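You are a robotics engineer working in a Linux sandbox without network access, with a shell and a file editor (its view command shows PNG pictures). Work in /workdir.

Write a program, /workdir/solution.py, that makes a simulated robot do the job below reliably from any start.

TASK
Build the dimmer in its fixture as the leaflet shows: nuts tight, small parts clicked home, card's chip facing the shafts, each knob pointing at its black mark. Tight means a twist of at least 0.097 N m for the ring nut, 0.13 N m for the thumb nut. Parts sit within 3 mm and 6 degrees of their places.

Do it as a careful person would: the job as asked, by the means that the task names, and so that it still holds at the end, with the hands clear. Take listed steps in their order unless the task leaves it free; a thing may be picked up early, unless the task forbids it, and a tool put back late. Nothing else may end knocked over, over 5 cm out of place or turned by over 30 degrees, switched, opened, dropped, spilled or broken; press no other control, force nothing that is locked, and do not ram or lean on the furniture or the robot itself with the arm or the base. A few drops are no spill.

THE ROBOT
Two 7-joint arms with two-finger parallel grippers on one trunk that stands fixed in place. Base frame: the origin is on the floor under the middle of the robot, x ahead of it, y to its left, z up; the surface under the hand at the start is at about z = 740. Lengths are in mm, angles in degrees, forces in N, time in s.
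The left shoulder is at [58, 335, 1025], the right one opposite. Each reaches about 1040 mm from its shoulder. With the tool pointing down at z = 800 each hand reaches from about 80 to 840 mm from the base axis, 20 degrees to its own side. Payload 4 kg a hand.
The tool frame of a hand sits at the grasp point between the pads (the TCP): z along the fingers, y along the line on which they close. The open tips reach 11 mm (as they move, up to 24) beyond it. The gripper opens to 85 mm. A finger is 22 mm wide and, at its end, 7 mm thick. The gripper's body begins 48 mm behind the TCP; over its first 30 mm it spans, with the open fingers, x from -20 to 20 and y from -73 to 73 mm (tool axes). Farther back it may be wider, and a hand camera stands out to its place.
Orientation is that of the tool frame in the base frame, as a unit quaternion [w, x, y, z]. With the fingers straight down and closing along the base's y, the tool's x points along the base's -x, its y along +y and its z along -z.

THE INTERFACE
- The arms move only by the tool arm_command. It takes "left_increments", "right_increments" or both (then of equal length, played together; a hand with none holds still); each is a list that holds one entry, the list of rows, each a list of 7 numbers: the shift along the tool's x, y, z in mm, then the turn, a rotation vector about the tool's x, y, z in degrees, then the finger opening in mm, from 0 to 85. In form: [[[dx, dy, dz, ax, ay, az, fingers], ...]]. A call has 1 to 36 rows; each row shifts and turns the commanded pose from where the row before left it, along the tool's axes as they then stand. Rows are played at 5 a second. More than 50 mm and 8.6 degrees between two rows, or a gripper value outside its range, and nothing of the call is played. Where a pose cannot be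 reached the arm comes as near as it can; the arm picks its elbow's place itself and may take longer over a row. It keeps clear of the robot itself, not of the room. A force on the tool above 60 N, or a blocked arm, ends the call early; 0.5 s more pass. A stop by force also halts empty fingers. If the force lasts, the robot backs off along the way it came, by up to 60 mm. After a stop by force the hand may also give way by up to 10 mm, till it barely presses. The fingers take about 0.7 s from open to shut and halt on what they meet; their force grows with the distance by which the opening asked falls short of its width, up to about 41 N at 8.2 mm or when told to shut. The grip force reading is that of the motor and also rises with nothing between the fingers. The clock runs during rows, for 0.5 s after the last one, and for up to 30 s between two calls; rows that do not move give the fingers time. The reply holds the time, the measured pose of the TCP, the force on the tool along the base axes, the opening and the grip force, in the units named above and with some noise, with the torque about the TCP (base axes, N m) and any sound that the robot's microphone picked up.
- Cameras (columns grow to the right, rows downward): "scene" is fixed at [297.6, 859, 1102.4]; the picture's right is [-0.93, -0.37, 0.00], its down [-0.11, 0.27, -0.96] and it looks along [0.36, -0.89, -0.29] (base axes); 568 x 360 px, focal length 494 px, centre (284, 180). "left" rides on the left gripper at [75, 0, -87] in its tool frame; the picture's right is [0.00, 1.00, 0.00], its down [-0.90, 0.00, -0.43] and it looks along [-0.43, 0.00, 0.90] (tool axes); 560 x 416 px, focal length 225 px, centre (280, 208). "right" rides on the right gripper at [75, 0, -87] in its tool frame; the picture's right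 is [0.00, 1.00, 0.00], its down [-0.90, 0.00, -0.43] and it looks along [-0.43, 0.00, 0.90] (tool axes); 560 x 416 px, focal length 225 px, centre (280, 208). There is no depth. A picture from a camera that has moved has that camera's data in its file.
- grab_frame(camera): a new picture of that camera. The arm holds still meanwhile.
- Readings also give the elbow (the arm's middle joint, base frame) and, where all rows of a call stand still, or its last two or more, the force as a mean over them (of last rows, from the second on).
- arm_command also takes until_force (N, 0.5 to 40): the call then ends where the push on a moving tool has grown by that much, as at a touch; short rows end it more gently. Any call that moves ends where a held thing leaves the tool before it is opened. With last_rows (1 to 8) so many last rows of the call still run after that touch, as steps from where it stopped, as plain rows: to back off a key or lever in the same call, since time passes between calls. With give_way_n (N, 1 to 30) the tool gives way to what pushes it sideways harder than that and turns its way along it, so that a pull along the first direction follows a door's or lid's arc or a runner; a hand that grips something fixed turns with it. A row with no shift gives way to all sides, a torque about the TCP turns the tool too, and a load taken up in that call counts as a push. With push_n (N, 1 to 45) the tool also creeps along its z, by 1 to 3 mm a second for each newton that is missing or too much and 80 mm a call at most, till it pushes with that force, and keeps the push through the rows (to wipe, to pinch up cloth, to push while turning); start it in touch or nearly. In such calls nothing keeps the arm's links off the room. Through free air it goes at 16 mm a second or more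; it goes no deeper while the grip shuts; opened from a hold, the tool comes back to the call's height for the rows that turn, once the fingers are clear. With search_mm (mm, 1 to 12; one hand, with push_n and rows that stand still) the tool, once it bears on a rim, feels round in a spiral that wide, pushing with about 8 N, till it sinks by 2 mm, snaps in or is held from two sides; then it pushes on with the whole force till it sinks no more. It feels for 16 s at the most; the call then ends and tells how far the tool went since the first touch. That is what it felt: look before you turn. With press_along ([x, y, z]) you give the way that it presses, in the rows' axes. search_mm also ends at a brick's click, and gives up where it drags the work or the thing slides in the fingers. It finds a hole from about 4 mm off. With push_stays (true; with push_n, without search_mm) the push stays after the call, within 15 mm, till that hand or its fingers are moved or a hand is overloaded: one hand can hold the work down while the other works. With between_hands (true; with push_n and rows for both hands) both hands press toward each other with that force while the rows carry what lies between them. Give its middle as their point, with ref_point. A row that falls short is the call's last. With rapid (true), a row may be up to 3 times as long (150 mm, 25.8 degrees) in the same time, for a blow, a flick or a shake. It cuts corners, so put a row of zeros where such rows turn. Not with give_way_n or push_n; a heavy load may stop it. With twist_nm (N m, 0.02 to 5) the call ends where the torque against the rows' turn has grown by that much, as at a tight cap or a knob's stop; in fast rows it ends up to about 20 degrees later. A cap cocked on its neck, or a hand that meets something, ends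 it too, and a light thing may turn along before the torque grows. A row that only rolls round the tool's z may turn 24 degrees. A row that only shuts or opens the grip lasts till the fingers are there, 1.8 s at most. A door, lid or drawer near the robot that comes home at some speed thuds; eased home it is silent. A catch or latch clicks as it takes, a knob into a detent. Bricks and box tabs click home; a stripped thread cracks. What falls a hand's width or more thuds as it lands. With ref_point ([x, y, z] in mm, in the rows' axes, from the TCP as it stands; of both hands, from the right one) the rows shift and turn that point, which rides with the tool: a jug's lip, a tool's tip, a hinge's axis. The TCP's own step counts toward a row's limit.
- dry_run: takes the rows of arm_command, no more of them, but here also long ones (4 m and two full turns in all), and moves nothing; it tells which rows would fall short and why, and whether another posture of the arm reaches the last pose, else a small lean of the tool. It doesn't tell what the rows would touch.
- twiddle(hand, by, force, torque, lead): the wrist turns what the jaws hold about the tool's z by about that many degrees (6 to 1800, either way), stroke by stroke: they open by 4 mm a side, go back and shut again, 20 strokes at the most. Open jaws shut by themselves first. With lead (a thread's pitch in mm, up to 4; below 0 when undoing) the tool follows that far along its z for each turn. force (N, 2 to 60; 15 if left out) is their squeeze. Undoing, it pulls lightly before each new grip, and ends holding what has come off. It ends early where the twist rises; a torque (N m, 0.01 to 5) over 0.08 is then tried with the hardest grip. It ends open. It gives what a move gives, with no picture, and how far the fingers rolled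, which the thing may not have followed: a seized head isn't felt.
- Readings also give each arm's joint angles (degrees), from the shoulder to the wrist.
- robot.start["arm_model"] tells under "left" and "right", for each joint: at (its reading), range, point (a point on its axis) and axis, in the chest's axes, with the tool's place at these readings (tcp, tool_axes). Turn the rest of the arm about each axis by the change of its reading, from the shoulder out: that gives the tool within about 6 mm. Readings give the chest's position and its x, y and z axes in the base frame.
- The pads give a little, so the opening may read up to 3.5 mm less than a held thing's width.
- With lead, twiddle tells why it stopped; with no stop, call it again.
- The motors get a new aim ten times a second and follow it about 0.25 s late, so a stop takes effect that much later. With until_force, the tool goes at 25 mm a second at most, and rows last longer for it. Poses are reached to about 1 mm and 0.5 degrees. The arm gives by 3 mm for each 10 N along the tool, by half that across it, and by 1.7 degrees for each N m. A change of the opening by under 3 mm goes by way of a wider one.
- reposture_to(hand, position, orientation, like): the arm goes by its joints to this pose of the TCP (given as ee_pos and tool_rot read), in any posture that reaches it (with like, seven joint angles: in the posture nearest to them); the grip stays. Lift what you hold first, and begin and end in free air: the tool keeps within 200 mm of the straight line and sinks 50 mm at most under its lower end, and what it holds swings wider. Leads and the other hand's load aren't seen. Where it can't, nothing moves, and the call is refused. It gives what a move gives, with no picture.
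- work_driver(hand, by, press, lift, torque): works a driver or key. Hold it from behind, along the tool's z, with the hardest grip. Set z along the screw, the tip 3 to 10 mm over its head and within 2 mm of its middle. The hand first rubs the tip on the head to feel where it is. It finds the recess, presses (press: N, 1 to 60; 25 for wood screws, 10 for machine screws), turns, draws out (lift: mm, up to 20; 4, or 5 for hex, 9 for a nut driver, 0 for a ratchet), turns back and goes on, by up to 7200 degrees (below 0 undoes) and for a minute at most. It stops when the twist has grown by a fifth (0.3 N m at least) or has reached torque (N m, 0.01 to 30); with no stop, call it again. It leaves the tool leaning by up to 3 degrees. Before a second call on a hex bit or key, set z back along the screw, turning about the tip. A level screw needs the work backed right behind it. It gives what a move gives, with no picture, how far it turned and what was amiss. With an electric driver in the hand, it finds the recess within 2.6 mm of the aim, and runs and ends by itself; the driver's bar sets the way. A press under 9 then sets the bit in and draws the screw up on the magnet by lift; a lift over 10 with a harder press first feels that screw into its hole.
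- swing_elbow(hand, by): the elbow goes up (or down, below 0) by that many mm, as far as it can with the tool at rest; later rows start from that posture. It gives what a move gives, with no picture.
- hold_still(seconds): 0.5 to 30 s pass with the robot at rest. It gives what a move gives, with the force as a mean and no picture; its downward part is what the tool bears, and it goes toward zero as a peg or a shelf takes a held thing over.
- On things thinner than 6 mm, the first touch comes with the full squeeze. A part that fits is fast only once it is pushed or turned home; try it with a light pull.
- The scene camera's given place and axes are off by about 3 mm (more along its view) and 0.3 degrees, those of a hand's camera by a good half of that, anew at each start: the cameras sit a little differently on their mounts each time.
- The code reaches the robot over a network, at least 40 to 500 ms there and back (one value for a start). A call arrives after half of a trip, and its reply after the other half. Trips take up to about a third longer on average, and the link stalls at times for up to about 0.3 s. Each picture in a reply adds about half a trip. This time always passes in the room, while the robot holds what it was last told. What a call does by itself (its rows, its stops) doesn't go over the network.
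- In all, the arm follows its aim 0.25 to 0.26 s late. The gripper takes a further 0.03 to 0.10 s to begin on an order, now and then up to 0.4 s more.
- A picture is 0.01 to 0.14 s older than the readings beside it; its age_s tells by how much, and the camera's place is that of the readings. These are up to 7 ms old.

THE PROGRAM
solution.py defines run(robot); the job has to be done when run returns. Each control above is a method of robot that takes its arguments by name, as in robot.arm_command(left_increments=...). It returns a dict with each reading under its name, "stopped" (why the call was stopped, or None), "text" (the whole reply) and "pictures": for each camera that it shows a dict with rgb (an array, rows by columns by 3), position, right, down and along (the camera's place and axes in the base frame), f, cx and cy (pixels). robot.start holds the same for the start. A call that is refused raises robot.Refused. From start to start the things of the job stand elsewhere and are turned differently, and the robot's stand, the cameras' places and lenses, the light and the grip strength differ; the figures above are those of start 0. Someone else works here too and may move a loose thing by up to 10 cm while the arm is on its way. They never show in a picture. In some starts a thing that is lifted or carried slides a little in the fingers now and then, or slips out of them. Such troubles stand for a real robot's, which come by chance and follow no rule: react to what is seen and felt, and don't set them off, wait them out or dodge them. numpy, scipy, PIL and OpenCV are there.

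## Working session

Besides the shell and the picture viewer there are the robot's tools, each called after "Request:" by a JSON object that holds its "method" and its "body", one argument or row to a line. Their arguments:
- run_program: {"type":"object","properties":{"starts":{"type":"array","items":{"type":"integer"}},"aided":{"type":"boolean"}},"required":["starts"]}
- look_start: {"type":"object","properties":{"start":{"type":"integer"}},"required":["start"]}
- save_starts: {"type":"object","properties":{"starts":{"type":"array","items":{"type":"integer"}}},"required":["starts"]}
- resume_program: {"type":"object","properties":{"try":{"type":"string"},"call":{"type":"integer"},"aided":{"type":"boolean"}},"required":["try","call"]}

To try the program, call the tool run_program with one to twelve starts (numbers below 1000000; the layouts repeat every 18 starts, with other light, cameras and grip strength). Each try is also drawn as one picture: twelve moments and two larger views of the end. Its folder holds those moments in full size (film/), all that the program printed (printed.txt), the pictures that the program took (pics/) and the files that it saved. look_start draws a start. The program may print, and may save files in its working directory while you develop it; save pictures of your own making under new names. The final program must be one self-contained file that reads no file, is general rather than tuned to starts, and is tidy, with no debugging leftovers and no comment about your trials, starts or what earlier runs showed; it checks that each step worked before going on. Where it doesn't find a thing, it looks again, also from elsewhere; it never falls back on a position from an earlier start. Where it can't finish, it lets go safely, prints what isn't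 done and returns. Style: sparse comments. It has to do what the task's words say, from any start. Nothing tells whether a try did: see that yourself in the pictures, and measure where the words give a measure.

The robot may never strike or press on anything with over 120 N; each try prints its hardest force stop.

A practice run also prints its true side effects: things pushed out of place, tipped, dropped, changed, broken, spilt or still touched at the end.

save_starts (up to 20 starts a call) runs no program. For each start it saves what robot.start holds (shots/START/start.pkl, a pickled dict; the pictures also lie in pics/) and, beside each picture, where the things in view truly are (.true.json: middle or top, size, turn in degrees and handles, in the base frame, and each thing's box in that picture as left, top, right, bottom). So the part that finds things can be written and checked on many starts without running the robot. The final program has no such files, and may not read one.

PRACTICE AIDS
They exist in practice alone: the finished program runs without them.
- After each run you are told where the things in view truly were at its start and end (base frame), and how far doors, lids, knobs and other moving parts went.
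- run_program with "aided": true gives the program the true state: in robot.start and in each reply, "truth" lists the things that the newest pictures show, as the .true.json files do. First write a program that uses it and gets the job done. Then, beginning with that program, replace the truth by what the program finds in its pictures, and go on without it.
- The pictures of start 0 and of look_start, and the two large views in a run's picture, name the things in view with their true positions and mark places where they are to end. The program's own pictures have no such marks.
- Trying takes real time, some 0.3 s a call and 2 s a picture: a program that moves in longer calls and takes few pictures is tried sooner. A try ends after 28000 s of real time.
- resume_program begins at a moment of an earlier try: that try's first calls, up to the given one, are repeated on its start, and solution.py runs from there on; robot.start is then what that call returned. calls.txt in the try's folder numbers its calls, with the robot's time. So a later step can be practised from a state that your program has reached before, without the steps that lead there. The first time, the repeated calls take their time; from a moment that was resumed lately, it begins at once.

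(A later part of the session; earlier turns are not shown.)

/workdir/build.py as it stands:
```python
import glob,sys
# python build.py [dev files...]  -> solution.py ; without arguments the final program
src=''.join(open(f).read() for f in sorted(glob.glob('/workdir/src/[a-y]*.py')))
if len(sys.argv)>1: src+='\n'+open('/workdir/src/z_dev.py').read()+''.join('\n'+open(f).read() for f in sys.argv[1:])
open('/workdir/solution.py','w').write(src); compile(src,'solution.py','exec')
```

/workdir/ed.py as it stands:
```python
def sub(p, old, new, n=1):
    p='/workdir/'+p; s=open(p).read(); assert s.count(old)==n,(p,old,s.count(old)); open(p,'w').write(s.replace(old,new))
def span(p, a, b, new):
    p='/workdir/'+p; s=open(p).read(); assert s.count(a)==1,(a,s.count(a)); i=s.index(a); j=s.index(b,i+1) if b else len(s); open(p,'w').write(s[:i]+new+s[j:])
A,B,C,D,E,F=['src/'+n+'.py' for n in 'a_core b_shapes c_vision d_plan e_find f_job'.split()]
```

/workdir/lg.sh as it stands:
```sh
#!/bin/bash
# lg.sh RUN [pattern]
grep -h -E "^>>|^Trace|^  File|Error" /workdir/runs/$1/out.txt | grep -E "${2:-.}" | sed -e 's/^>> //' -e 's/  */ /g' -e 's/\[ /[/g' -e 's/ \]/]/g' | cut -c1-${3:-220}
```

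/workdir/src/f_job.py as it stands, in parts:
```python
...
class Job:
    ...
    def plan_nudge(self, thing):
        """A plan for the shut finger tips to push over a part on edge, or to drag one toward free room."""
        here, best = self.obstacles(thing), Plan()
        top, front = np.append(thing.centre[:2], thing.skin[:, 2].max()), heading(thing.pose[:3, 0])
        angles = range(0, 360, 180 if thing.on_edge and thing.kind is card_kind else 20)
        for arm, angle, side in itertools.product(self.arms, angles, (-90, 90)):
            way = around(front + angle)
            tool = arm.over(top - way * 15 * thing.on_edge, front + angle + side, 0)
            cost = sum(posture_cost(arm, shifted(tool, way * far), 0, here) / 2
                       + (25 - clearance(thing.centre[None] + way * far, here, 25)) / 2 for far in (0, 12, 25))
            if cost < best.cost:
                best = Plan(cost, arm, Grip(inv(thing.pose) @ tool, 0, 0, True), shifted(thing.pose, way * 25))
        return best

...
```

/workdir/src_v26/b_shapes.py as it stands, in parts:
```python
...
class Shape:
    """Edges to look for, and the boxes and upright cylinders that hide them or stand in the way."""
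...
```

```bash
cd /workdir && sed -n 100,188p src/b_shapes.py; grep -n "on_edge" src/*.py
```

```text
    def skin(self):
        return np.vstack(self.solids)

    def bounds(self):
        return self.skin.min(0), self.skin.max(0)

    def radius(self):
        return np.linalg.norm(self.skin[:, :2], axis=1).max()


CORNERS = lattice((-1, 1), (-1, 1), (-1, 1))


@functools.lru_cache(maxsize=None)
def gripper(opening):
    """The hand in its tool frame."""
    shape, half, tip = Shape(), opening / 2, tip_depth(opening)
    for s in (-1, 1):
        shape.box(0, s * (half + 3.5), 11, 3.5, tip - 38, tip, "")
        shape.box(0, s * (half + 9.5), 7.5, 3, tip - 46, tip - 7.5, "")
        shape.box(0, s * (half + 7.5), 13.5, 6.5, tip - 60, tip - 40, "")
        shape.box(0, s * (half + 23), 13.5, 9, tip - 60, tip - 45, "")
    shape.box(0, 0, 20, 52 + half / 2, -80, tip - 60, "")
    return shape.box(0, 0, 42, 60, -200, -78, "").box(70, 0, 28, 25, -120, -97, "")


CHANNELS = {"red": 60.0, "yellow": 20.0, "green": -20.0, "blue": -60.0}
SHAFT_X, LENS_X, STUD_Y = -10.0, 18.0, 100.0
PINS = ((17, 78), (-17, 78), (17, -70), (-17, -78))


def fixture_shape():
    shape = Shape(5.0).box(0, 0, 49.5, 144.3, 0, 6).box(0, 0, 37.7, 123.5, 6, 12).box(0, 0, 28.8, 114.6, 12, 14)
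    for x, y in itertools.product((-40, 40), (-135, 135)):
        shape.circle(x, y, 7.4, 3)
    for x, y in PINS:
        shape.cylinder(x, y, 3.4, 14, 20).cylinder(x, y, 1.6, 20, 27, "")
    for y in (-STUD_Y, STUD_Y):
        shape.cylinder(0, y, 4.25, 14, 42).cylinder(0, y, 2.0, 42, 57, "")
    return shape


def board_shape():
    shape = Shape(3.5).box(0, 0, 24, 85, 0, 1.6)
    for x, y in PINS:
        shape.circle(x, y, 1.6, 2)
    for y in CHANNELS.values():
        shape.box(SHAFT_X, y, 8.3, 8.3, 1.6, 13, "").cylinder(SHAFT_X, y, 8.25, 13, 21.8, "top")
        shape.cylinder(SHAFT_X, y, 3.8, 21.8, 35.5, "sides").cylinder(SHAFT_X, y, 3, 35.5, 49)
    shape.box(13, 40, 10.3, 12.5, 1.6, 8.5).box(13, 0, 3.8, 15, 1.6, 8.4).frame(13, 0, 1.5, 12.8, 8.4)
    return shape.box(12, -28, 6, 3, 1.6, 9, "").box(12, -52, 6, 3, 1.6, 9, "")


def cover_shape():
    shape = Shape(4.0).box(0, 0, 29, 113, 0, 30, "top foot sides")
    for y in CHANNELS.values():
        shape.circle(SHAFT_X, y, 30, 4.2).circle(SHAFT_X, y, 30, 11.75, 125).circle(SHAFT_X, y, 30, 13.8, 125)
        shape.circle(LENS_X, y, 30, 3.9).circle(LENS_X, y, 30, 6.6).circle(LENS_X, y, 30, 8.9)
    return shape.circle(0, STUD_Y, 30, 3).circle(0, -STUD_Y, 30, 3)


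def tray_shape():
    shape = Shape(3.0).box(0, 0, 45, 90, 0, 4).box(25, 45, 3.8, 15, 4, 11)
    for y in (-67.5, -22.5, 22.5, 67.5):
        shape.cylinder(-25, y, 7.2, 4, 9.5, "top").circle(-25, y, 9.5, 4.1)
    return shape.box(25, -33, 6, 3, 4, 15, "").box(25, -57, 6, 3, 4, 15, "")


def fuse_shape():
    shape = Shape(0.8).box(0, 0, 2.2, 16, -2.2, 2.2, "").rod((0, -10, 0), (0, 10, 0), 3)
    for s in (-1, 1):
        shape.rod((0, 10 * s, 0), (0, 16 * s, 0), 2.6).line((-2, 16 * s, 1), (2, 16 * s, 1))
        shape.line((-2, 10 * s, 2.6), (2, 10 * s, 2.6))
    return shape


FIXTURE, BOARD, COVER, TRAY, FUSE = fixture_shape(), board_shape(), cover_shape(), tray_shape(), fuse_shape()
RELAY = Shape().box(0, 0, 7.5, 9.5, 3, 18, "top foot sides").box(0, 0, 0.1, 0.1, 0, 3, "")
CARD = Shape().box(0, 0, 0.8, 12, 0, 19, "top foot sides").box(-1.8, 0, 1, 6, 9, 17, "")
THUMB_NUT = Shape().cylinder(0, 0, 8.7, 4, 12, "top foot sides").cylinder(0, 0, 5, 0, 4, "").circle(0, 0, 12, 2.7)
RING_NUT = Shape(1.5).cylinder(0, 0, 7.3, 0, 9, "top foot sides").circle(0, 0, 9, 4.1)
LENS = Shape(1.5).cylinder(0, 0, 3.6, 0, 6, "sides").circle(0, 0, 0, 3.3).cylinder(0, 0, 5.85, 6, 15, "foot sides")
LENS.shoulder(15.4, 3.1, 2.5).cylinder(0, 0, 4.7, 15, 17.8, "")
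DOME = Shape().cylinder(0, 0, 5.7, 14.9, 15).cylinder(0, 0, 4.7, 15, 17.8)
KNOB = Shape().cylinder(0, 0, 10.1, 0, 17, "foot sides").cylinder(0, 0, 9.4, 17, 18, "top")
src/d_plan.py:129:    def on_edge(self):
src/e_find.py:302:    thing.score *= 0.6 + np.mean(marks) if marks and thing.fall and not thing.on_edge else 1
src/e_find.py:303:    if thing.on_edge and clearance(thing.centre[None], others) < 2:
src/f_job.py:363:        angles = range(0, 360, 180 if thing.on_edge and thing.kind is card_kind else 20)
src/f_job.py:366:            tool = arm.over(top - way * 15 * thing.on_edge, front + angle + side, 0)
src/f_job.py:376:        if thing.on_edge and all(apart(thing.pose, slot) > 4 for slot in self.slots(kind)):
```

```bash
cd /workdir && sed -n 40,175p src/d_plan.py; sed -n 285,342p src/e_find.py
```

```text
    if not near:
        return enough
    theirs = np.vstack([apply(U, other.skin) for other, U in near])
    return min(clearance(apply(T, shape.skin), near, enough), clearance(theirs, [(shape, T)], enough))


@dataclasses.dataclass(eq=False)
class Kind:
    """A sort of part. It looks the same after a turn by period (0 if round); face is the piece that shows its colours.

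    falls lists the ways in which it can lie, as (tilt, turn about its own axis); stub is how much of its lower end
    a hand may hold while the other hand takes it. marks tell one side from another: points and their colours,
    which for bare metal are none.
    """
    name: str
    shape: Shape
    colours: tuple
    period: int = 0
    grips: list = ()
    falls: tuple = ()
    stub: float = 0.0
    face: Shape = None
    bore: float = 0.0
    marks: tuple = ()

    @property
    def large(self):
        return self.shape.radius > 50

    def rests(self):
        """Its poses on a floor, upright first."""
        found = []
        for tilt, turn in ((0, 0), *self.falls):
            R = rot(Y * tilt) @ rot(Z * turn)
            P = self.shape.skin @ R.T
            found.append(pose((-(P[:, 0].min() + P[:, 0].max()) / 2 * (tilt > 0), 0, -P[:, 2].min()), R))
        return found

    def at_rest(self, T, floor):
        """The part as it comes to lie when it is let go in the pose T."""
        fall = int(np.argmax([rest[2, :3] @ T[2, :3] for rest in self.rests]))
        ground = T @ inv(self.rests[fall])
        return Thing(self, flat(*ground[:2, 3], floor, heading(ground[:3, 0])) @ self.rests[fall], fall=fall)


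@dataclasses.dataclass(eq=False)
class Thing:
    """A part as it was seen. It is askew if it rests on no floor; seer is the arm that saw it from all sides."""
    kind: Kind
    pose: np.ndarray
    score: float = 1.0
    fall: int = 0
    askew: bool = False
    seer: Arm = None

    def __iter__(self):
        return iter((self.kind.shape, self.pose))

    @property
    def at(self):
        return self.pose[:3, 3]

    @property
    def centre(self):
        return apply(self.pose, np.mean(self.kind.shape.bounds, 0))

    @property
    def skin(self):
        return apply(self.pose, self.kind.shape.skin)

    @property
    def rest(self):
        return self.kind.rests[self.fall]

    @property
    def ground(self):
        """The level frame on the floor under it."""
        return self.pose @ inv(self.rest)

    @property
    def lies(self):
        return self.rest[2, 2] < 0.5

    @property
    def inverted(self):
        return self.rest[2, 2] < -0.5

    @property
    def on_edge(self):
        return self.kind in (card_kind, fuse_kind) and np.ptp(self.skin[:, 2]) > 17

    def turn_over(self):
        """Swaps the ends of a part that stands or lies on its side."""
        self.fall = self.fall if self.lies else 1 + self.kind.falls.index(OVER)
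        self.pose = self.pose @ pose(Z * self.kind.shape.bounds[1][2], rot(X * 180))


ROUND, AXIS = range(0, 360, 15), [(0, 0)]
SIDE, OVER = (90, 0), (180, 0)
fixture_kind = Kind("fixture", FIXTURE, ("orange",), 180)
tray_kind = Kind("tray", TRAY, ("pale",), 360)
board_kind = Kind("board", BOARD, ("green",), 360, [
    grip for y in CHANNELS.values() for yaw in ROUND if abs(wrap(2 * yaw)) >= 90
    for grip in grips([(SHAFT_X, y)], 16.5, 13.5, 13.5, [yaw], cost=abs(y) / 10 + 2 - abs(wrap(2 * yaw)) / 90)])
cover_kind = Kind("cover", COVER, ("pale",), 360, [
    grip for y in range(-40, 41, 20) for grip in grips([(0, y)], 58, 8, 4, (90, 270), cost=abs(y) / 3)])
relay_kind = Kind("relay", RELAY, ("blue",), 180, [
    grip for x, width, yaw, cost in ((0, 19, 0, 0), (-5, 19, 0, 2.5), (5, 19, 0, 2.5), (0, 15, 90, 2))
    for up in (0, 2) for grip in grips([(x, 0)], width, 10.5 + up, 9.5 + up, (yaw, yaw + 180), cost=cost + up)],
    (SIDE, (90, 90), OVER), 7, marks=((lattice((-5, 5), (-7, 7), [1]), ()),))
card_kind = Kind("card", CARD, ("red",), 360, [
    grip for bite in (11, 13) for grip in grips([(-1, 0)], 3.6, bite, bite - 1, (90, 270), cost=bite - 11)],
    (SIDE, (90, 180), (90, 90)), 7,
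    marks=((lattice((-0.9, 0.9), range(-9, 10, 2), [3]), ("yellow", "orange")),
           (lattice([-2.9], range(-4, 5, 2), (12, 14)), ("dark", "pale", "other")),
           (lattice([0.9], range(-4, 5, 2), (12, 14)), ("red",))))
fuse_kind = Kind("fuse", FUSE, ("pale", "other"), 180, [
    grip for x in (0, -5, 5) for grip in grips([(x, 0)], 32, -2.2, -3.2, (0, 180), 40 - 6 * abs(x), abs(x) / 2)],
    ((90, 90),), face=Shape().box(0, 0, 2.2, 12, -2.2, 2.2))
thumb_kind = Kind("thumb nut", THUMB_NUT, ("yellow", "orange"), 0, grips(AXIS, 17.6, 4.5, 1, ROUND),
                  ((47, 0), SIDE, OVER), bore=2.6)
ring_kind = Kind("ring nut", RING_NUT, ("pale", "dark"), 0, grips(AXIS, 14.6, 2, 1, ROUND), (SIDE, OVER),
                 face=Shape().cylinder(0, 0, 7.3, 8.8, 9), bore=3.7)
lens_kinds = {colour: Kind(colour + " lens", LENS, (colour,), 0, grips(AXIS, 12, 7.4, 6.8, ROUND, 35), (SIDE, OVER),
                           4.5, DOME) for colour in CHANNELS}
knob_kinds = {colour: Kind(colour + " knob", KNOB, (colour,), 0, grips(AXIS, 20.4, 6, 1.5, ROUND), (SIDE, OVER))
              for colour in CHANNELS}
NUTS = (thumb_kind, ring_kind)
SMALL = [relay_kind, *NUTS, *lens_kinds.values(), *knob_kinds.values()]
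SPARE, RELEASE = 9.0, 4.5


def on_floor(thing, choices):
    return [Grip(inv(thing.rest) @ grip.tool, grip.width, grip.cost) for grip in choices]

            best = max(found, key=lambda thing: thing.score, default=None)
            if best and best.score > 0.3:
                yield best
                yield Thing(kind, turned(best.ground, [180])[0] @ rest, best.score, fall)


def judge(thing, views, others):
    """Scores a part by how well its outline, edges and marks agree with the views."""
    kind, T, upright = thing.kind, thing.pose, thing.ground

    def outlined(U):
        return np.mean([share for share in (silhouette(view, kind, U) for view in views) if share is not None] or 0)

    thing.score = outlined(T) * min(0.3 + support(kind.shape, T, views, others)[0], 1)
    if kind is fuse_kind:
        thing.score -= max(0, *(outlined(T @ pose(Y * y)) for y in (-32, 32)))  # a stripe that goes on is no fuse
    marks = [seen for view in views for seen in marks_seen(view, kind, T)]
    thing.score *= 0.6 + np.mean(marks) if marks and thing.fall and not thing.on_edge else 1
    if thing.on_edge and clearance(thing.centre[None], others) < 2:
        thing.score = 0.0
    if kind is ring_kind and T[2, 2] < -0.9:
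        thing.score = 0.0  # its ends look alike; only the thread tells them apart
    if kind.shape is KNOB and abs(T[2, 2]) > 0.9:
        angle, clearly = max((pointer(view, upright) for view in views), key=lambda reading: reading[1])
        thing.score *= 1 if (clearly > 0.3) == (not thing.fall) else 0.6
        thing.pose = T if thing.fall else flat(*thing.at, angle)
    return thing


def propped(thing, eye, views, others):
    """The part as it would lean on something or lie on top of it, on the line of sight from the eye."""
    kind, centre = thing.kind, thing.centre
    frame, sideways = pose(centre, thing.ground[:3, :3]), 20 * (kind is not fuse_kind)
    poses = [frame @ pose(R=rot(turn)) @ inv(frame) @ thing.pose
             for turn in lattice(range(-20, 21, 10), range(-sideways, sideways + 1, 10), (-7, 0, 7))]
    ray = np.outer(range(-6, 36, 2), eye - centre) / (eye - centre)[2]
    T = sweep(kind.shape, poses, (ray[:, None] + grid(2, 1)).reshape(-1, 3), views)[0]
    T = fit(kind.shape, T, views, (20, 20, 20, 20, sideways, 20), frame=T @ inv(thing.pose) @ frame, others=others)
    return Thing(kind, T, fall=thing.fall, askew=True)


def find_fallen(kind, views, middle, others, near):
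    """Parts of this kind however they lie, the surest first; near tells which places count."""
    guesses = [(thing, view) for view in views for thing in fallen_guesses(kind, view, middle, others, near)]
    found = []
    for guess, source in sorted(guesses, key=lambda guess: -guess[0].score)[:40]:
        seeing = [view for view in views if view.shows(guess.skin + 4 * Z, others).mean() > 0.7]
        if not seeing:
            continue
        thing = judge(settle_on(guess, seeing, others, 2.5, 12), seeing, others)
        found.append(thing)
        if len(seeing) > 1 and kind.period:
            leaning = propped(settle_on(guess, [source], (), 2.5, 12), source.camera[:3, 3], seeing[:4], others)
            cuts_in = (thing.fall or kind is fuse_kind) and clearance(thing.skin, others) < -1.3
            if cuts_in or leaning.centre[2] > thing.centre[2] + 3:
                found.append(judge(leaning, seeing, others))
                thing.score *= 0.8 if cuts_in else 1
    return distinct(found, 0.3)
```

```bash
cd /workdir && cat > /tmp/e.py <<'EOF'
from ed import *
sub(D,'''    ((90, 90),), face=Shape()''','''    face=Shape()''')
sub(D,'''return self.kind in (card_kind, fuse_kind) and np.ptp''','''return self.kind is card_kind and np.ptp''')
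sub(F,'''        angles = range(0, 360, 180 if thing.on_edge and thing.kind is card_kind else 20)
        for arm, angle, side in itertools.product(self.arms, angles, (-90, 90)):''','''        for arm, angle, side in itertools.product(self.arms, range(0, 360, 180 if thing.on_edge else 20), (-90, 90)):''')
sub(F,'''to push over a part on edge, or to drag one toward free room''','''to push over the card on its edge, or to drag a part toward free room''')
EOF
PYTHONPATH=. python /tmp/e.py
cat > m37.py <<'EOF'
MODES={k:dict(skip=['relay','fuse','cover','nut','lens','knob'],seed=100,slip={'card':'ramp ramp ramp'}) for k in range(18)}
EOF
tail -22 d1.py | cut -c1-220
python build.py d1.py m37.py
```

```text
                j.wary=attempt>0
                try:
                    if attempt: j.back_off()
                    return action(*args)
                except (Trouble,j.robot.Refused) as trouble: say('>> !!',name,trouble)
                except Exception: say('>> CRASH',_tb.format_exc())
            say('>> !! SKIPPED',name,[(t['centre'],t.get('tilt')) for t in _seen.get(args[0].kind.name,[])])
            if args[0].kind.large: raise Trouble('large')
            j.back_off()
            if j.placed: j.placed=False
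            else: STEPS.remove(args[0])
        Job.persist=persist
    try: _run(Recorder(robot))
    except Exception: say('>> CRASH',_tb.format_exc())
    say('>> END',_tm.strftime('%H:%M:%S'),f'cpu={_tm.process_time():.0f}')
_wrap(Job,'look_at_seat',lambda r,b,dt,j,s: say('>> AT SEAT',s.name,j.placed,_cmp(s.kind,j.seats(s)[0])))
def _pt(r,b,dt,v,T):
    c=[f.name for f in _tb.extract_stack()][-3]
    if c in ('see_load','<genexpr>'): say('>> pointer',c,f'{wrap(r[0]-heading(T[:3,0])):.1f} clear={r[1]:.2f}')
_p0=pointer
def pointer(v,T):
    r=_p0(v,T); _pt(r,0,0,v,T); return r
```

Request:
{"method": "run_program", "body": {
  "starts": [1002,1003,1004,1005,1006,1007,1008,1009,1010,1011,1012,1013],
  "aided": true
}}

```text
start 1002: the program ran to its end; ended at 726 s after 229 calls; force stops 0; side effects: none; picture: runs/041_start1002/film.png
truly, at the start (base frame, mm): dimmer board middle [742.0, 259.0, 764.0], turned -90.0 degrees; dimmer cover middle [725.0, -58.0, 755.0], turned -105.0 degrees; blue relay middle [466.0, -266.0, 749.0], turned -36.0 degrees; red driver card middle [614.0, -185.0, 753.0], turned -90.0 degrees; ceramic fuse middle [614.0, -275.0, 755.0], turned -90.0 degrees; ring nut middle [594.0, 382.0, 744.0], turned -144.0 degrees; red knob middle [656.0, 254.0, 749.0], turned 162.0 degrees; red lamp lens middle [519.0, -282.0, 749.0], turned 134.0 degrees; ring nut middle [597.0, 274.0, 744.0], turned -61.0 degrees; yellow knob middle [731.0, 398.0, 749.0], turned 144.0 degrees; yellow lamp lens middle [673.0, -232.0, 749.0], turned -4.0 degrees; ring nut middle [568.0, 325.0, 744.0], turned -76.0 degrees; green knob middle [751.0, 117.0, 749.0], turned -156.0 degrees; green lamp lens middle [516.0, 121.0, 749.0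], turned 127.0 degrees; ring nut middle [445.0, 123.0, 744.0], turned 101.0 degrees; blue knob middle [641.0, 338.0, 749.0], turned -132.0 degrees
truly, at the end (base frame, mm): dimmer board middle [590.0, 40.0, 784.0], turned -90.0 degrees; blue relay middle [466.0, -266.0, 749.0], turned -36.0 degrees; red driver card middle [602.0, 40.0, 771.0], turned -90.0 degrees; red lamp lens middle [519.0, -282.0, 749.0], turned 134.0 degrees; yellow knob middle [731.0, 398.0, 749.0], turned 144.0 degrees; green lamp lens middle [516.0, 121.0, 749.0], turned 127.0 degrees; ring nut middle [445.0, 123.0, 744.0], turned 101.0 degrees; blue knob middle [641.0, 338.0, 749.0], turned -132.0 degrees; thumb nut middle [428.0, 228.0, 746.0], turned 160.0 degrees; thumb nut middle [460.0, 269.0, 746.0], turned -143.0 degrees; lead box middle [515.0, -475.0, 760.0], turned -2.0 degrees; blue lid middle [605.0, 585.0, 757.0], turned -90.0 degrees; potentiometer box middle [505.0, -570.0, 765.0], turned 3.0 degrees; nut box middle [665.0, -480.0, 756.0], turned 4.0 degrees; knob box middle [660.0, -570.0, 762.0], turned -5.0 degrees; brown carton left bottom flap middle [510.0, -735.0, 748.0], turned to 0.0 degrees (shut 90.0, open 0.0)
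truly, parts that move: brown carton left bottom flap turns from 90 (shut) to 0 (open) degrees: 0 at the start, 0 to 0 on the way, 0 at the end

start 1003: the program ran to its end; ended at 969 s after 259 calls; force stops 0; side effects: none; picture: runs/041_start1003/film.png
truly, at the start (base frame, mm): dimmer board middle [825.0, 303.0, 764.0], turned 75.0 degrees; dimmer cover middle [647.0, 79.0, 755.0], turned 99.0 degrees; blue relay middle [454.0, -256.0, 749.0], turned 120.0 degrees; red driver card middle [564.0, -185.0, 753.0], turned -90.0 degrees; ceramic fuse middle [565.0, -275.0, 755.0], turned -90.0 degrees; ring nut middle [616.0, 349.0, 744.0], turned -126.0 degrees; red knob middle [639.0, 276.0, 749.0], turned -175.0 degrees; red lamp lens middle [515.0, -252.0, 753.0], turned 116.0 degrees; ring nut middle [563.0, 286.0, 744.0], turned 127.0 degrees; yellow knob middle [679.0, 330.0, 749.0], turned 166.0 degrees; yellow lamp lens middle [419.0, -350.0, 749.0], turned -61.0 degrees; ring nut middle [462.0, 203.0, 744.0], turned 70.0 degrees; green knob middle [621.0, 224.0, 749.0], turned 91.0 degrees; green lamp lens middle [449.0, -78.0, 749.0], turned -12.0 degrees; ring nut middle [404.0, 72.0, 744.0], turned 65.0 degrees; blue knob middle [435.0, 311.0, 749.0], turned 10.0 degrees
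truly, at the end (base frame, mm): dimmer board middle [541.0, 40.0, 784.0], turned -90.0 degrees; dimmer cover middle [647.0, 79.0, 755.0], turned 99.0 degrees; blue relay middle [454.0, -256.0, 749.0], turned 120.0 degrees; red driver card middle [553.0, 40.0, 771.0], turned -90.0 degrees; ring nut middle [616.0, 349.0, 744.0], turned -126.0 degrees; red lamp lens middle [515.0, -252.0, 753.0], turned 116.0 degrees; ring nut middle [563.0, 286.0, 744.0], turned 127.0 degrees; yellow knob middle [679.0, 330.0, 749.0], turned 166.0 degrees; yellow lamp lens middle [419.0, -350.0, 749.0], turned -61.0 degrees; ring nut middle [462.0, 203.0, 744.0], turned 70.0 degrees; green knob middle [621.0, 224.0, 749.0], turned 91.0 degrees; green lamp lens middle [449.0, -78.0, 749.0], turned -12.0 degrees; ring nut middle [404.0, 72.0, 744.0], turned 65.0 degrees; blue knob middle [435.0, 311.0, 749.0], turned 10.0 degrees; thumb nut middle [424.0, 393.0, 746.0], turned -180.0 degrees; thumb nut middle [413.0, 177.0, 746.0], turned -121.0 degrees

start 1004: the program ran to its end; ended at 793 s after 197 calls; force stops 0; side effects: none; picture: runs/041_start1004/film.png
truly, at the start (base frame, mm): dimmer board middle [824.0, 348.0, 764.0], turned 170.0 degrees; dimmer cover middle [744.0, 88.0, 755.0], turned 103.0 degrees; blue relay middle [569.0, -181.0, 749.0], turned 141.0 degrees; red driver card middle [664.0, -185.0, 753.0], turned -90.0 degrees; ceramic fuse middle [664.0, -275.0, 755.0], turned -90.0 degrees; ring nut middle [576.0, 304.0, 744.0], turned -173.0 degrees; red knob middle [772.0, 258.0, 749.0], turned -95.0 degrees; red lamp lens middle [489.0, 4.0, 749.0], turned 147.0 degrees; ring nut middle [538.0, 333.0, 744.0], turned -100.0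 degrees; yellow knob middle [736.0, 427.0, 749.0], turned 73.0 degrees; yellow lamp lens middle [775.0, -97.0, 749.0], turned -116.0 degrees; ring nut middle [543.0, 187.0, 744.0], turned -44.0 degrees; green knob middle [670.0, 277.0, 749.0], turned 25.0 degrees; green lamp lens middle [625.0, -303.0, 753.0], turned 119.0 degrees; ring nut middle [608.0, 228.0, 744.0], turned -105.0 degrees; blue knob middle [679.0, 327.0, 749.0], turned -89.0 degrees
truly, at the end (base frame, mm): dimmer board middle [640.0, 41.0, 784.0], turned -90.0 degrees; dimmer cover middle [744.0, 88.0, 755.0], turned 103.0 degrees; blue relay middle [569.0, -181.0, 749.0], turned 141.0 degrees; red driver card middle [653.0, -124.0, 742.0], turned 77.0 degrees; ceramic fuse middle [664.0, -275.0, 755.0], turned -90.0 degrees; ring nut middle [576.0, 304.0, 744.0], turned -173.0 degrees; red knob middle [772.0, 258.0, 749.0], turned -95.0 degrees; red lamp lens middle [489.0, 4.0, 749.0], turned 147.0 degrees; ring nut middle [538.0, 333.0, 744.0], turned -100.0 degrees; yellow knob middle [736.0, 427.0, 749.0], turned 73.0 degrees; yellow lamp lens middle [775.0, -97.0, 749.0], turned -116.0 degrees; ring nut middle [543.0, 187.0, 744.0], turned -44.0 degrees; green knob middle [670.0, 277.0, 749.0], turned 25.0 degrees; green lamp lens middle [625.0, -303.0, 753.0], turned 119.0 degrees; ring nut middle [608.0, 228.0, 744.0], turned -105.0 degrees; blue knob middle [679.0, 327.0, 749.0], turned -89.0 degrees

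start 1005: the program ran to its end; ended at 905 s after 288 calls; force stops 0; side effects: none; picture: runs/041_start1005/film.png
truly, at the start (base frame, mm): dimmer board middle [750.0, 64.0, 764.0], turned 67.0 degrees; dimmer cover middle [726.0, -211.0, 755.0], turned 113.0 degrees; blue relay middle [445.0, -128.0, 749.0], turned -39.0 degrees; red driver card middle [614.0, -335.0, 753.0], turned -90.0 degrees; ceramic fuse middle [614.0, -425.0, 755.0], turned -90.0 degrees; ring nut middle [589.0, 249.0, 744.0], turned -53.0 degrees; red knob middle [588.0, 115.0, 749.0], turned -88.0 degrees; red lamp lens middle [433.0, -193.0, 749.0], turned -100.0 degrees; ring nut middle [658.0, 194.0, 744.0], turned -43.0 degrees; yellow knob middle [544.0, 178.0, 749.0], turned 141.0 degrees; yellow lamp lens middle [468.0, -90.0, 749.0], turned 151.0 degrees; ring nut middle [511.0, 87.0, 744.0], turned 43.0 degrees; green knob middle [588.0, 60.0, 749.0], turned -35.0 degrees; green lamp lens middle [432.0, -431.0, 749.0], turned 105.0 degrees; ring nut middle [420.0, 89.0, 744.0], turned 114.0 degrees; blue knob middle [596.0, 180.0, 749.0], turned -127.0 degrees
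truly, at the end (base frame, mm): dimmer board middle [590.0, -111.0, 784.0], turned -90.0 degrees; blue relay middle [445.0, -128.0, 749.0], turned -39.0 degrees; red driver card middle [602.0, -111.0, 771.0], turned -90.0 degrees; red lamp lens middle [433.0, -193.0, 749.0], turned -100.0 degrees; ring nut middle [658.0, 194.0, 744.0], turned -43.0 degrees; yellow knob middle [544.0, 178.0, 749.0], turned 141.0 degrees; yellow lamp lens middle [468.0, -90.0, 749.0], turned 151.0 degrees; ring nut middle [511.0, 87.0, 744.0], turned 43.0 degrees; green lamp lens middle [432.0, -431.0, 749.0], turned 105.0 degrees; ring nut middle [420.0, 89.0, 744.0], turned 114.0 degrees; blue lamp lens middle [476.0, -257.0, 749.0], turned -101.0 degrees; thumb nut middle [442.0, 193.0, 746.0], turned -10.0 degrees; thumb nut middle [464.0, 22.0, 746.0], turned -161.0 degrees; lead box middle [515.0, -625.0, 760.0], turned -2.0 degrees; potentiometer box middle [505.0, -720.0, 765.0], turned 3.0 degrees; blue lid middle [605.0, 435.0, 757.0], turned -90.0 degrees

start 1006: the program ran to its end; ended at 648 s after 195 calls; force stops 0; side effects: none; picture: runs/041_start1006/film.png
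truly, at the start (base frame, mm): dimmer board middle [721.0, 233.0, 764.0], turned -104.0 degrees; dimmer cover middle [727.0, -64.0, 755.0], turned -92.0 degrees; blue relay middle [722.0, -247.0, 749.0], turned 88.0 degrees; red driver card middle [614.0, -285.0, 753.0], turned -90.0 degrees; ceramic fuse middle [615.0, -375.0, 755.0], turned -90.0 degrees; ring nut middle [457.0, 308.0, 744.0], turned 177.0 degrees; red knob middle [631.0, 145.0, 749.0], turned 165.0 degrees; red lamp lens middle [456.0, -276.0, 749.0], turned -93.0 degrees; ring nut middle [602.0, 275.0, 744.0], turned 48.0 degrees; yellow knob middle [559.0, 265.0, 749.0], turned -1.0 degrees; yellow lamp lens middle [764.0, -232.0, 749.0], turned -16.0 degrees; ring nut middle [430.0, 122.0, 744.0], turned 71.0 degrees; green knob middle [585.0, 149.0, 749.0], turned 12.0 degrees; green lamp lens middle [538.0, -469.0, 749.0], turned 16.0 degrees; ring nut middle [499.0, 42.0, 744.0], turned 0.0 degrees; blue knob middle [583.0, 196.0, 749.0], turned -95.0 degrees
truly, at the end (base frame, mm): dimmer board middle [590.0, -60.0, 784.0], turned -90.0 degrees; dimmer cover middle [727.0, -64.0, 755.0], turned -92.0 degrees; blue relay middle [722.0, -247.0, 749.0], turned 88.0 degrees; red driver card middle [602.0, -60.0, 771.0], turned -90.0 degrees; ceramic fuse middle [615.0, -375.0, 755.0], turned -90.0 degrees; ring nut middle [457.0, 308.0, 744.0], turned 177.0 degrees; red knob middle [631.0, 145.0, 749.0], turned 165.0 degrees; red lamp lens middle [456.0, -276.0, 749.0], turned -93.0 degrees; ring nut middle [602.0, 275.0, 744.0], turned 48.0 degrees; yellow knob middle [559.0, 265.0, 749.0], turned -1.0 degrees; ring nut middle [430.0, 122.0, 744.0], turned 71.0 degrees; green knob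 middle [585.0, 149.0, 749.0], turned 12.0 degrees; green lamp lens middle [538.0, -469.0, 749.0], turned 16.0 degrees; ring nut middle [499.0, 42.0, 744.0], turned 0.0 degrees; blue knob middle [583.0, 196.0, 749.0], turned -95.0 degrees; blue lamp lens middle [500.0, -235.0, 749.0], turned 87.0 degrees

start 1007: the program ran to its end; ended at 864 s after 241 calls; force stops 0; side effects: none; picture: runs/041_start1007/film.png
truly, at the start (base frame, mm): dimmer board middle [519.0, 44.0, 764.0], turned -80.0 degrees; dimmer cover middle [732.0, 90.0, 755.0], turned 87.0 degrees; blue relay middle [498.0, -79.0, 749.0], turned 27.0 degrees; red driver card middle [664.0, -185.0, 753.0], turned -90.0 degrees; ceramic fuse middle [664.0, -275.0, 755.0], turned -90.0 degrees; ring nut middle [583.0, 401.0, 744.0], turned 74.0 degrees; red knob middle [686.0, 304.0, 749.0], turned -63.0 degrees; red lamp lens middle [820.0, -159.0, 749.0], turned 24.0 degrees; ring nut middle [595.0, 315.0, 744.0], turned 136.0 degrees; yellow knob middle [758.0, 390.0, 749.0], turned -76.0 degrees; yellow lamp lens middle [817.0, -275.0, 749.0], turned 29.0 degrees; ring nut middle [512.0, 258.0, 744.0], turned -117.0 degrees; green knob middle [712.0, 241.0, 749.0], turned 130.0 degrees; green lamp lens middle [829.0, 11.0, 749.0], turned 115.0 degrees; ring nut middle [536.0, 166.0, 744.0], turned -105.0 degrees; blue knob middle [562.0, 363.0, 749.0], turned 18.0 degrees
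truly, at the end (base frame, mm): dimmer board middle [639.0, 39.0, 784.0], turned -90.0 degrees; dimmer cover middle [732.0, 90.0, 755.0], turned 87.0 degrees; blue relay middle [498.0, -79.0, 749.0], turned 27.0 degrees; red driver card middle [651.0, 39.0, 771.0], turned -90.0 degrees; ring nut middle [583.0, 401.0, 744.0], turned 74.0 degrees; ring nut middle [595.0, 315.0, 744.0], turned 136.0 degrees; yellow knob middle [758.0, 390.0, 749.0], turned -76.0 degrees; ring nut middle [512.0, 258.0, 744.0], turned -117.0 degrees; ring nut middle [536.0, 166.0, 744.0], turned -105.0 degrees; blue knob middle [562.0, 363.0, 749.0], turned 18.0 degrees; thumb nut middle [495.0, 223.0, 746.0], turned -85.0 degrees; thumb nut middle [541.0, 308.0, 746.0], turned 38.0 degrees; lead box middle [565.0, -475.0, 760.0], turned -2.0 degrees; blue lid middle [655.0, 585.0, 757.0], turned -90.0 degrees; potentiometer box middle [555.0, -570.0, 765.0], turned 3.0 degrees; nut box middle [715.0, -480.0, 756.0], turned 4.0 degrees

start 1008: the program ran to its end; ended at 704 s after 216 calls; force stops 0; side effects: none; picture: runs/041_start1008/film.png
truly, at the start (base frame, mm): dimmer board middle [781.0, 231.0, 764.0], turned 49.0 degrees; dimmer cover middle [766.0, -4.0, 755.0], turned 91.0 degrees; blue relay middle [829.0, -111.0, 749.0], turned 87.0 degrees; red driver card middle [664.0, -235.0, 753.0], turned -90.0 degrees; ceramic fuse middle [664.0, -325.0, 755.0], turned -90.0 degrees; ring nut middle [669.0, 379.0, 744.0], turned -116.0 degrees; red knob middle [565.0, 186.0, 749.0], turned -22.0 degrees; red lamp lens middle [605.0, -415.0, 749.0], turned -179.0 degrees; ring nut middle [525.0, 273.0, 744.0], turned -61.0 degrees; yellow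 knob middle [848.0, 357.0, 749.0], turned 140.0 degrees; yellow lamp lens middle [535.0, 22.0, 749.0], turned -60.0 degrees; ring nut middle [510.0, 131.0, 744.0], turned -62.0 degrees; green knob middle [666.0, 192.0, 749.0], turned 24.0 degrees; green lamp lens middle [631.0, 128.0, 755.0], turned 157.0 degrees; ring nut middle [509.0, 62.0, 744.0], turned -36.0 degrees; blue knob middle [610.0, 200.0, 749.0], turned 20.0 degrees
truly, at the end (base frame, mm): dimmer board middle [640.0, -10.0, 784.0], turned -90.0 degrees; dimmer cover middle [766.0, -4.0, 755.0], turned 91.0 degrees; red driver card middle [652.0, -10.0, 771.0], turned -90.0 degrees; ring nut middle [669.0, 379.0, 744.0], turned -116.0 degrees; red knob middle [565.0, 186.0, 749.0], turned -22.0 degrees; red lamp lens middle [605.0, -415.0, 749.0], turned -179.0 degrees; ring nut middle [525.0, 273.0, 744.0], turned -61.0 degrees; yellow knob middle [848.0, 357.0, 749.0], turned 140.0 degrees; yellow lamp lens middle [484.0, 26.0, 749.0], turned -56.0 degrees; ring nut middle [510.0, 131.0, 744.0], turned -62.0 degrees; ring nut middle [509.0, 62.0, 744.0], turned -36.0 degrees; blue lamp lens middle [487.0, -304.0, 749.0], turned 173.0 degrees; thumb nut middle [589.0, 311.0, 746.0], turned 163.0 degrees; thumb nut middle [503.0, 230.0, 746.0], turned -114.0 degrees; lead box middle [565.0, -525.0, 760.0], turned -2.0 degrees; blue lid middle [655.0, 535.0, 757.0], turned -90.0 degrees

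start 1009: the program ran to its end; ended at 892 s after 251 calls; force stops 0; side effects: none; picture: runs/041_start1009/film.png
truly, at the start (base frame, mm): dimmer board middle [786.0, 139.0, 764.0], turned 6.0 degrees; dimmer cover middle [784.0, -100.0, 755.0], turned 54.0 degrees; blue relay middle [801.0, -315.0, 749.0], turned -5.0 degrees; red driver card middle [664.0, -235.0, 753.0], turned -90.0 degrees; ring nut middle [634.0, 344.0, 744.0], turned 133.0 degrees; red knob middle [747.0, 209.0, 749.0], turned -99.0 degrees; red lamp lens middle [531.0, -22.0, 749.0], turned 157.0 degrees; ring nut middle [486.0, 202.0, 744.0], turned -97.0 degrees; yellow knob middle [604.0, 303.0, 749.0], turned -22.0 degrees; yellow lamp lens middle [519.0, 40.0, 749.0], turned -8.0 degrees; ring nut middle [627.0, 239.0, 744.0], turned -142.0 degrees; green knob middle [676.0, 218.0, 749.0], turned 32.0 degrees; green lamp lens middle [488.0, 59.0, 749.0], turned 145.0 degrees; ring nut middle [597.0, 194.0, 744.0], turned -171.0 degrees; blue knob middle [671.0, 290.0, 749.0], turned -105.0 degrees; blue lamp lens middle [512.0, -218.0, 749.0], turned 86.0 degrees
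truly, at the end (base frame, mm): dimmer board middle [641.0, -10.0, 784.0], turned -90.0 degrees; dimmer cover middle [784.0, -100.0, 755.0], turned 54.0 degrees; blue relay middle [801.0, -315.0, 749.0], turned -5.0 degrees; red driver card middle [653.0, -10.0, 771.0], turned -90.0 degrees; ring nut middle [634.0, 344.0, 744.0], turned 133.0 degrees; red knob middle [747.0, 209.0, 749.0], turned -99.0 degrees; red lamp lens middle [523.0, -11.0, 746.0], turned -147.0 degrees; ring nut middle [486.0, 202.0, 744.0], turned -97.0 degrees; yellow knob middle [604.0, 303.0, 749.0], turned -22.0 degrees; yellow lamp lens middle [519.0, 40.0, 749.0], turned -8.0 degrees; ring nut middle [627.0, 239.0, 744.0], turned -142.0 degrees; green knob middle [676.0, 218.0, 749.0], turned 32.0 degrees; green lamp lens middle [488.0, 59.0, 749.0], turned 145.0 degrees; ring nut middle [597.0, 194.0, 744.0], turned -171.0 degrees; blue knob middle [671.0, 290.0, 749.0], turned -105.0 degrees; blue lamp lens middle [512.0, -218.0, 749.0], turned 86.0 degrees

start 1010: the program ran to its end; ended at 723 s after 212 calls; force stops 0; side effects: none; picture: runs/041_start1010/film.png
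truly, at the start (base frame, mm): dimmer board middle [721.0, 240.0, 764.0], turned -69.0 degrees; dimmer cover middle [770.0, -68.0, 755.0], turned -72.0 degrees; blue relay middle [469.0, 78.0, 749.0], turned 60.0 degrees; red driver card middle [664.0, -285.0, 753.0], turned -90.0 degrees; ring nut middle [556.0, 279.0, 744.0], turned -37.0 degrees; red knob middle [521.0, 168.0, 749.0], turned 63.0 degrees; red lamp lens middle [879.0, -299.0, 749.0], turned 102.0 degrees; ring nut middle [584.0, 119.0, 744.0], turned -164.0 degrees; yellow knob middle [614.0, 311.0, 749.0], turned 148.0 degrees; yellow lamp lens middle [775.0, -314.0, 749.0], turned -156.0 degrees; ring nut middle [550.0, 113.0, 744.0], turned -87.0 degrees; green knob middle [726.0, 87.0, 749.0], turned 167.0 degrees; green lamp lens middle [520.0, -142.0, 749.0], turned -105.0 degrees; ring nut middle [507.0, 103.0, 744.0], turned -82.0 degrees; blue knob middle [575.0, 199.0, 749.0], turned -164.0 degrees; blue lamp lens middle [718.0, -251.0, 749.0], turned -1.0 degrees
truly, at the end (base frame, mm): dimmer board middle [639.0, -61.0, 784.0], turned -90.0 degrees; dimmer cover middle [770.0, -68.0, 755.0], turned -72.0 degrees; blue relay middle [469.0, 78.0, 749.0], turned 60.0 degrees; red driver card middle [651.0, -61.0, 771.0], turned -90.0 degrees; ring nut middle [556.0, 279.0, 744.0], turned -37.0 degrees; red knob middle [521.0, 168.0, 749.0], turned 63.0 degrees; yellow knob middle [614.0, 311.0, 749.0], turned 148.0 degrees; ring nut middle [550.0, 113.0, 744.0], turned -87.0 degrees; green knob middle [726.0, 87.0, 749.0], turned 167.0 degrees; ring nut middle [507.0, 103.0, 744.0], turned -82.0 degrees; thumb nut middle [507.0, 277.0, 746.0], turned 127.0 degrees; thumb nut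 middle [527.0, 49.0, 746.0], turned 85.0 degrees; lead box middle [565.0, -575.0, 760.0], turned -2.0 degrees; blue lid middle [655.0, 485.0, 757.0], turned -90.0 degrees; potentiometer box middle [555.0, -670.0, 765.0], turned 3.0 degrees; nut box middle [715.0, -580.0, 756.0], turned 4.0 degrees

start 1011: the program ran to its end; ended at 2177 s after 522 calls; force stops 0; side effects: none; picture: runs/041_start1011/film.png
truly, at the start (base frame, mm): dimmer board middle [879.0, 247.0, 764.0], turned -35.0 degrees; dimmer cover middle [898.0, -93.0, 755.0], turned -73.0 degrees; blue relay middle [647.0, -53.0, 749.0], turned 161.0 degrees; red driver card middle [764.0, -235.0, 753.0], turned -90.0 degrees; ceramic fuse middle [764.0, -325.0, 755.0], turned -90.0 degrees; ring nut middle [726.0, 282.0, 744.0], turned 6.0 degrees; red knob middle [671.0, 180.0, 749.0], turned 99.0 degrees; red lamp lens middle [598.0, -399.0, 749.0], turned 0.0 degrees; ring nut middle [710.0, 344.0, 744.0], turned -112.0 degrees; yellow knob middle [784.0, 346.0, 749.0], turned -24.0 degrees; yellow lamp lens middle [578.0, -343.0, 749.0], turned -117.0 degrees; ring nut middle [682.0, 231.0, 744.0], turned -88.0 degrees; green knob middle [666.0, 4.0, 749.0], turned 134.0 degrees; green lamp lens middle [634.0, 76.0, 749.0], turned 168.0 degrees; ring nut middle [584.0, 109.0, 744.0], turned -89.0 degrees; blue knob middle [643.0, 268.0, 749.0], turned -96.0 degrees
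truly, at the end (base frame, mm): dimmer board middle [740.0, -10.0, 784.0], turned -90.0 degrees; dimmer cover middle [898.0, -93.0, 755.0], turned -73.0 degrees; blue relay middle [646.0, -54.0, 749.0], turned 158.0 degrees; ring nut middle [726.0, 282.0, 744.0], turned 6.0 degrees; red knob middle [671.0, 180.0, 749.0], turned 99.0 degrees; red lamp lens middle [598.0, -399.0, 749.0], turned 0.0 degrees; ring nut middle [710.0, 344.0, 744.0], turned -112.0 degrees; yellow knob middle [784.0, 346.0, 749.0], turned -24.0 degrees; yellow lamp lens middle [578.0, -343.0, 749.0], turned -117.0 degrees; ring nut middle [682.0, 231.0, 744.0], turned -88.0 degrees; green knob middle [666.0, 5.0, 749.0], turned 133.0 degrees; green lamp lens middle [634.0, 76.0, 749.0], turned 168.0 degrees; ring nut middle [584.0, 109.0, 744.0], turned -89.0 degrees; blue knob middle [643.0, 268.0, 749.0], turned -96.0 degrees; blue lamp lens middle [658.0, -360.0, 749.0], turned 103.0 degrees; thumb nut middle [628.0, 227.0, 746.0], turned 112.0 degrees

start 1012: the program ran to its end; ended at 717 s after 212 calls; force stops 0; side effects: none; picture: runs/041_start1012/film.png
truly, at the start (base frame, mm): dimmer board middle [850.0, 329.0, 764.0], turned -124.0 degrees; dimmer cover middle [803.0, -160.0, 755.0], turned -80.0 degrees; blue relay middle [583.0, -134.0, 749.0], turned 86.0 degrees; red driver card middle [714.0, -235.0, 753.0], turned -90.0 degrees; ring nut middle [562.0, 273.0, 744.0], turned 34.0 degrees; red knob middle [812.0, 160.0, 749.0], turned -128.0 degrees; red lamp lens middle [621.0, -189.0, 749.0], turned -50.0 degrees; ring nut middle [557.0, 222.0, 744.0], turned 101.0 degrees; yellow knob middle [690.0, 339.0, 749.0], turned -156.0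 degrees; yellow lamp lens middle [605.0, 25.0, 749.0], turned 74.0 degrees; ring nut middle [529.0, 114.0, 744.0], turned 22.0 degrees; green knob middle [736.0, 185.0, 749.0], turned 19.0 degrees; green lamp lens middle [582.0, -50.0, 749.0], turned -16.0 degrees; ring nut middle [689.0, 222.0, 744.0], turned -75.0 degrees; blue knob middle [714.0, 265.0, 749.0], turned -108.0 degrees; blue lamp lens middle [560.0, -210.0, 749.0], turned -13.0 degrees
truly, at the end (base frame, mm): dimmer board middle [690.0, -10.0, 784.0], turned -90.0 degrees; blue relay middle [583.0, -134.0, 749.0], turned 86.0 degrees; red driver card middle [702.0, -10.0, 771.0], turned -90.0 degrees; ring nut middle [562.0, 273.0, 744.0], turned 34.0 degrees; red lamp lens middle [621.0, -189.0, 749.0], turned -50.0 degrees; ring nut middle [557.0, 222.0, 744.0], turned 101.0 degrees; yellow knob middle [690.0, 339.0, 749.0], turned -156.0 degrees; yellow lamp lens middle [605.0, 25.0, 749.0], turned 74.0 degrees; ring nut middle [529.0, 114.0, 744.0], turned 22.0 degrees; green lamp lens middle [571.0, -56.0, 746.0], turned -60.0 degrees; blue knob middle [714.0, 265.0, 749.0], turned -108.0 degrees; blue lamp lens middle [560.0, -210.0, 749.0], turned -13.0 degrees; thumb nut middle [616.0, 306.0, 746.0], turned 154.0 degrees; lead box middle [615.0, -525.0, 760.0], turned -2.0 degrees; blue lid middle [705.0, 535.0, 757.0], turned -90.0 degrees; potentiometer box middle [605.0, -620.0, 765.0], turned 3.0 degrees

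start 1013: the program ran to its end; ended at 983 s after 275 calls; force stops 0; side effects: none; picture: runs/041_start1013/film.png
truly, at the start (base frame, mm): dimmer board middle [832.0, 239.0, 764.0], turned 86.0 degrees; dimmer cover middle [825.0, 18.0, 755.0], turned -122.0 degrees; blue relay middle [560.0, -76.0, 749.0], turned 85.0 degrees; red driver card middle [714.0, -235.0, 753.0], turned -90.0 degrees; ceramic fuse middle [714.0, -325.0, 755.0], turned -90.0 degrees; ring nut middle [569.0, 338.0, 744.0], turned -82.0 degrees; red knob middle [724.0, 232.0, 749.0], turned -160.0 degrees; red lamp lens middle [610.0, -47.0, 749.0], turned 84.0 degrees; ring nut middle [635.0, 335.0, 744.0], turned 156.0 degrees; yellow knob middle [687.0, 335.0, 749.0], turned -168.0 degrees; yellow lamp lens middle [874.0, -147.0, 749.0], turned -44.0 degrees; ring nut middle [521.0, 109.0, 744.0], turned -157.0 degrees; green knob middle [587.0, 94.0, 749.0], turned 135.0 degrees; green lamp lens middle [626.0, 74.0, 749.0], turned -8.0 degrees; ring nut middle [588.0, 41.0, 744.0], turned 46.0 degrees; blue knob middle [627.0, 182.0, 749.0], turned -86.0 degrees
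truly, at the end (base frame, mm): dimmer board middle [690.0, -10.0, 784.0], turned -90.0 degrees; dimmer cover middle [825.0, 18.0, 755.0], turned -122.0 degrees; blue relay middle [560.0, -76.0, 749.0], turned 85.0 degrees; red driver card middle [702.0, -10.0, 771.0], turned -90.0 degrees; ring nut middle [569.0, 338.0, 744.0], turned -82.0 degrees; red knob middle [724.0, 232.0, 749.0], turned -160.0 degrees; red lamp lens middle [610.0, -47.0, 749.0], turned 84.0 degrees; yellow knob middle [687.0, 335.0, 749.0], turned -168.0 degrees; ring nut middle [521.0, 109.0, 744.0], turned -157.0 degrees; green knob middle [587.0, 94.0, 749.0], turned 135.0 degrees; green lamp lens middle [626.0, 74.0, 749.0], turned -8.0 degrees; ring nut middle [587.0, 41.0, 744.0], turned 46.0 degrees; thumb nut middle [560.0, 258.0, 746.0], turned -57.0 degrees; thumb nut middle [570.0, 156.0, 746.0], turned -100.0 degrees; lead box middle [615.0, -525.0, 760.0], turned -2.0 degrees; blue lid middle [705.0, 535.0, 757.0], turned -90.0 degrees
```

```bash
cd /workdir && python build.py && ./lg.sh 041 '!!|CRASH|NUDGE|shows' 170
```

```text
grep: /workdir/runs/041/out.txt: No such file or directory
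```

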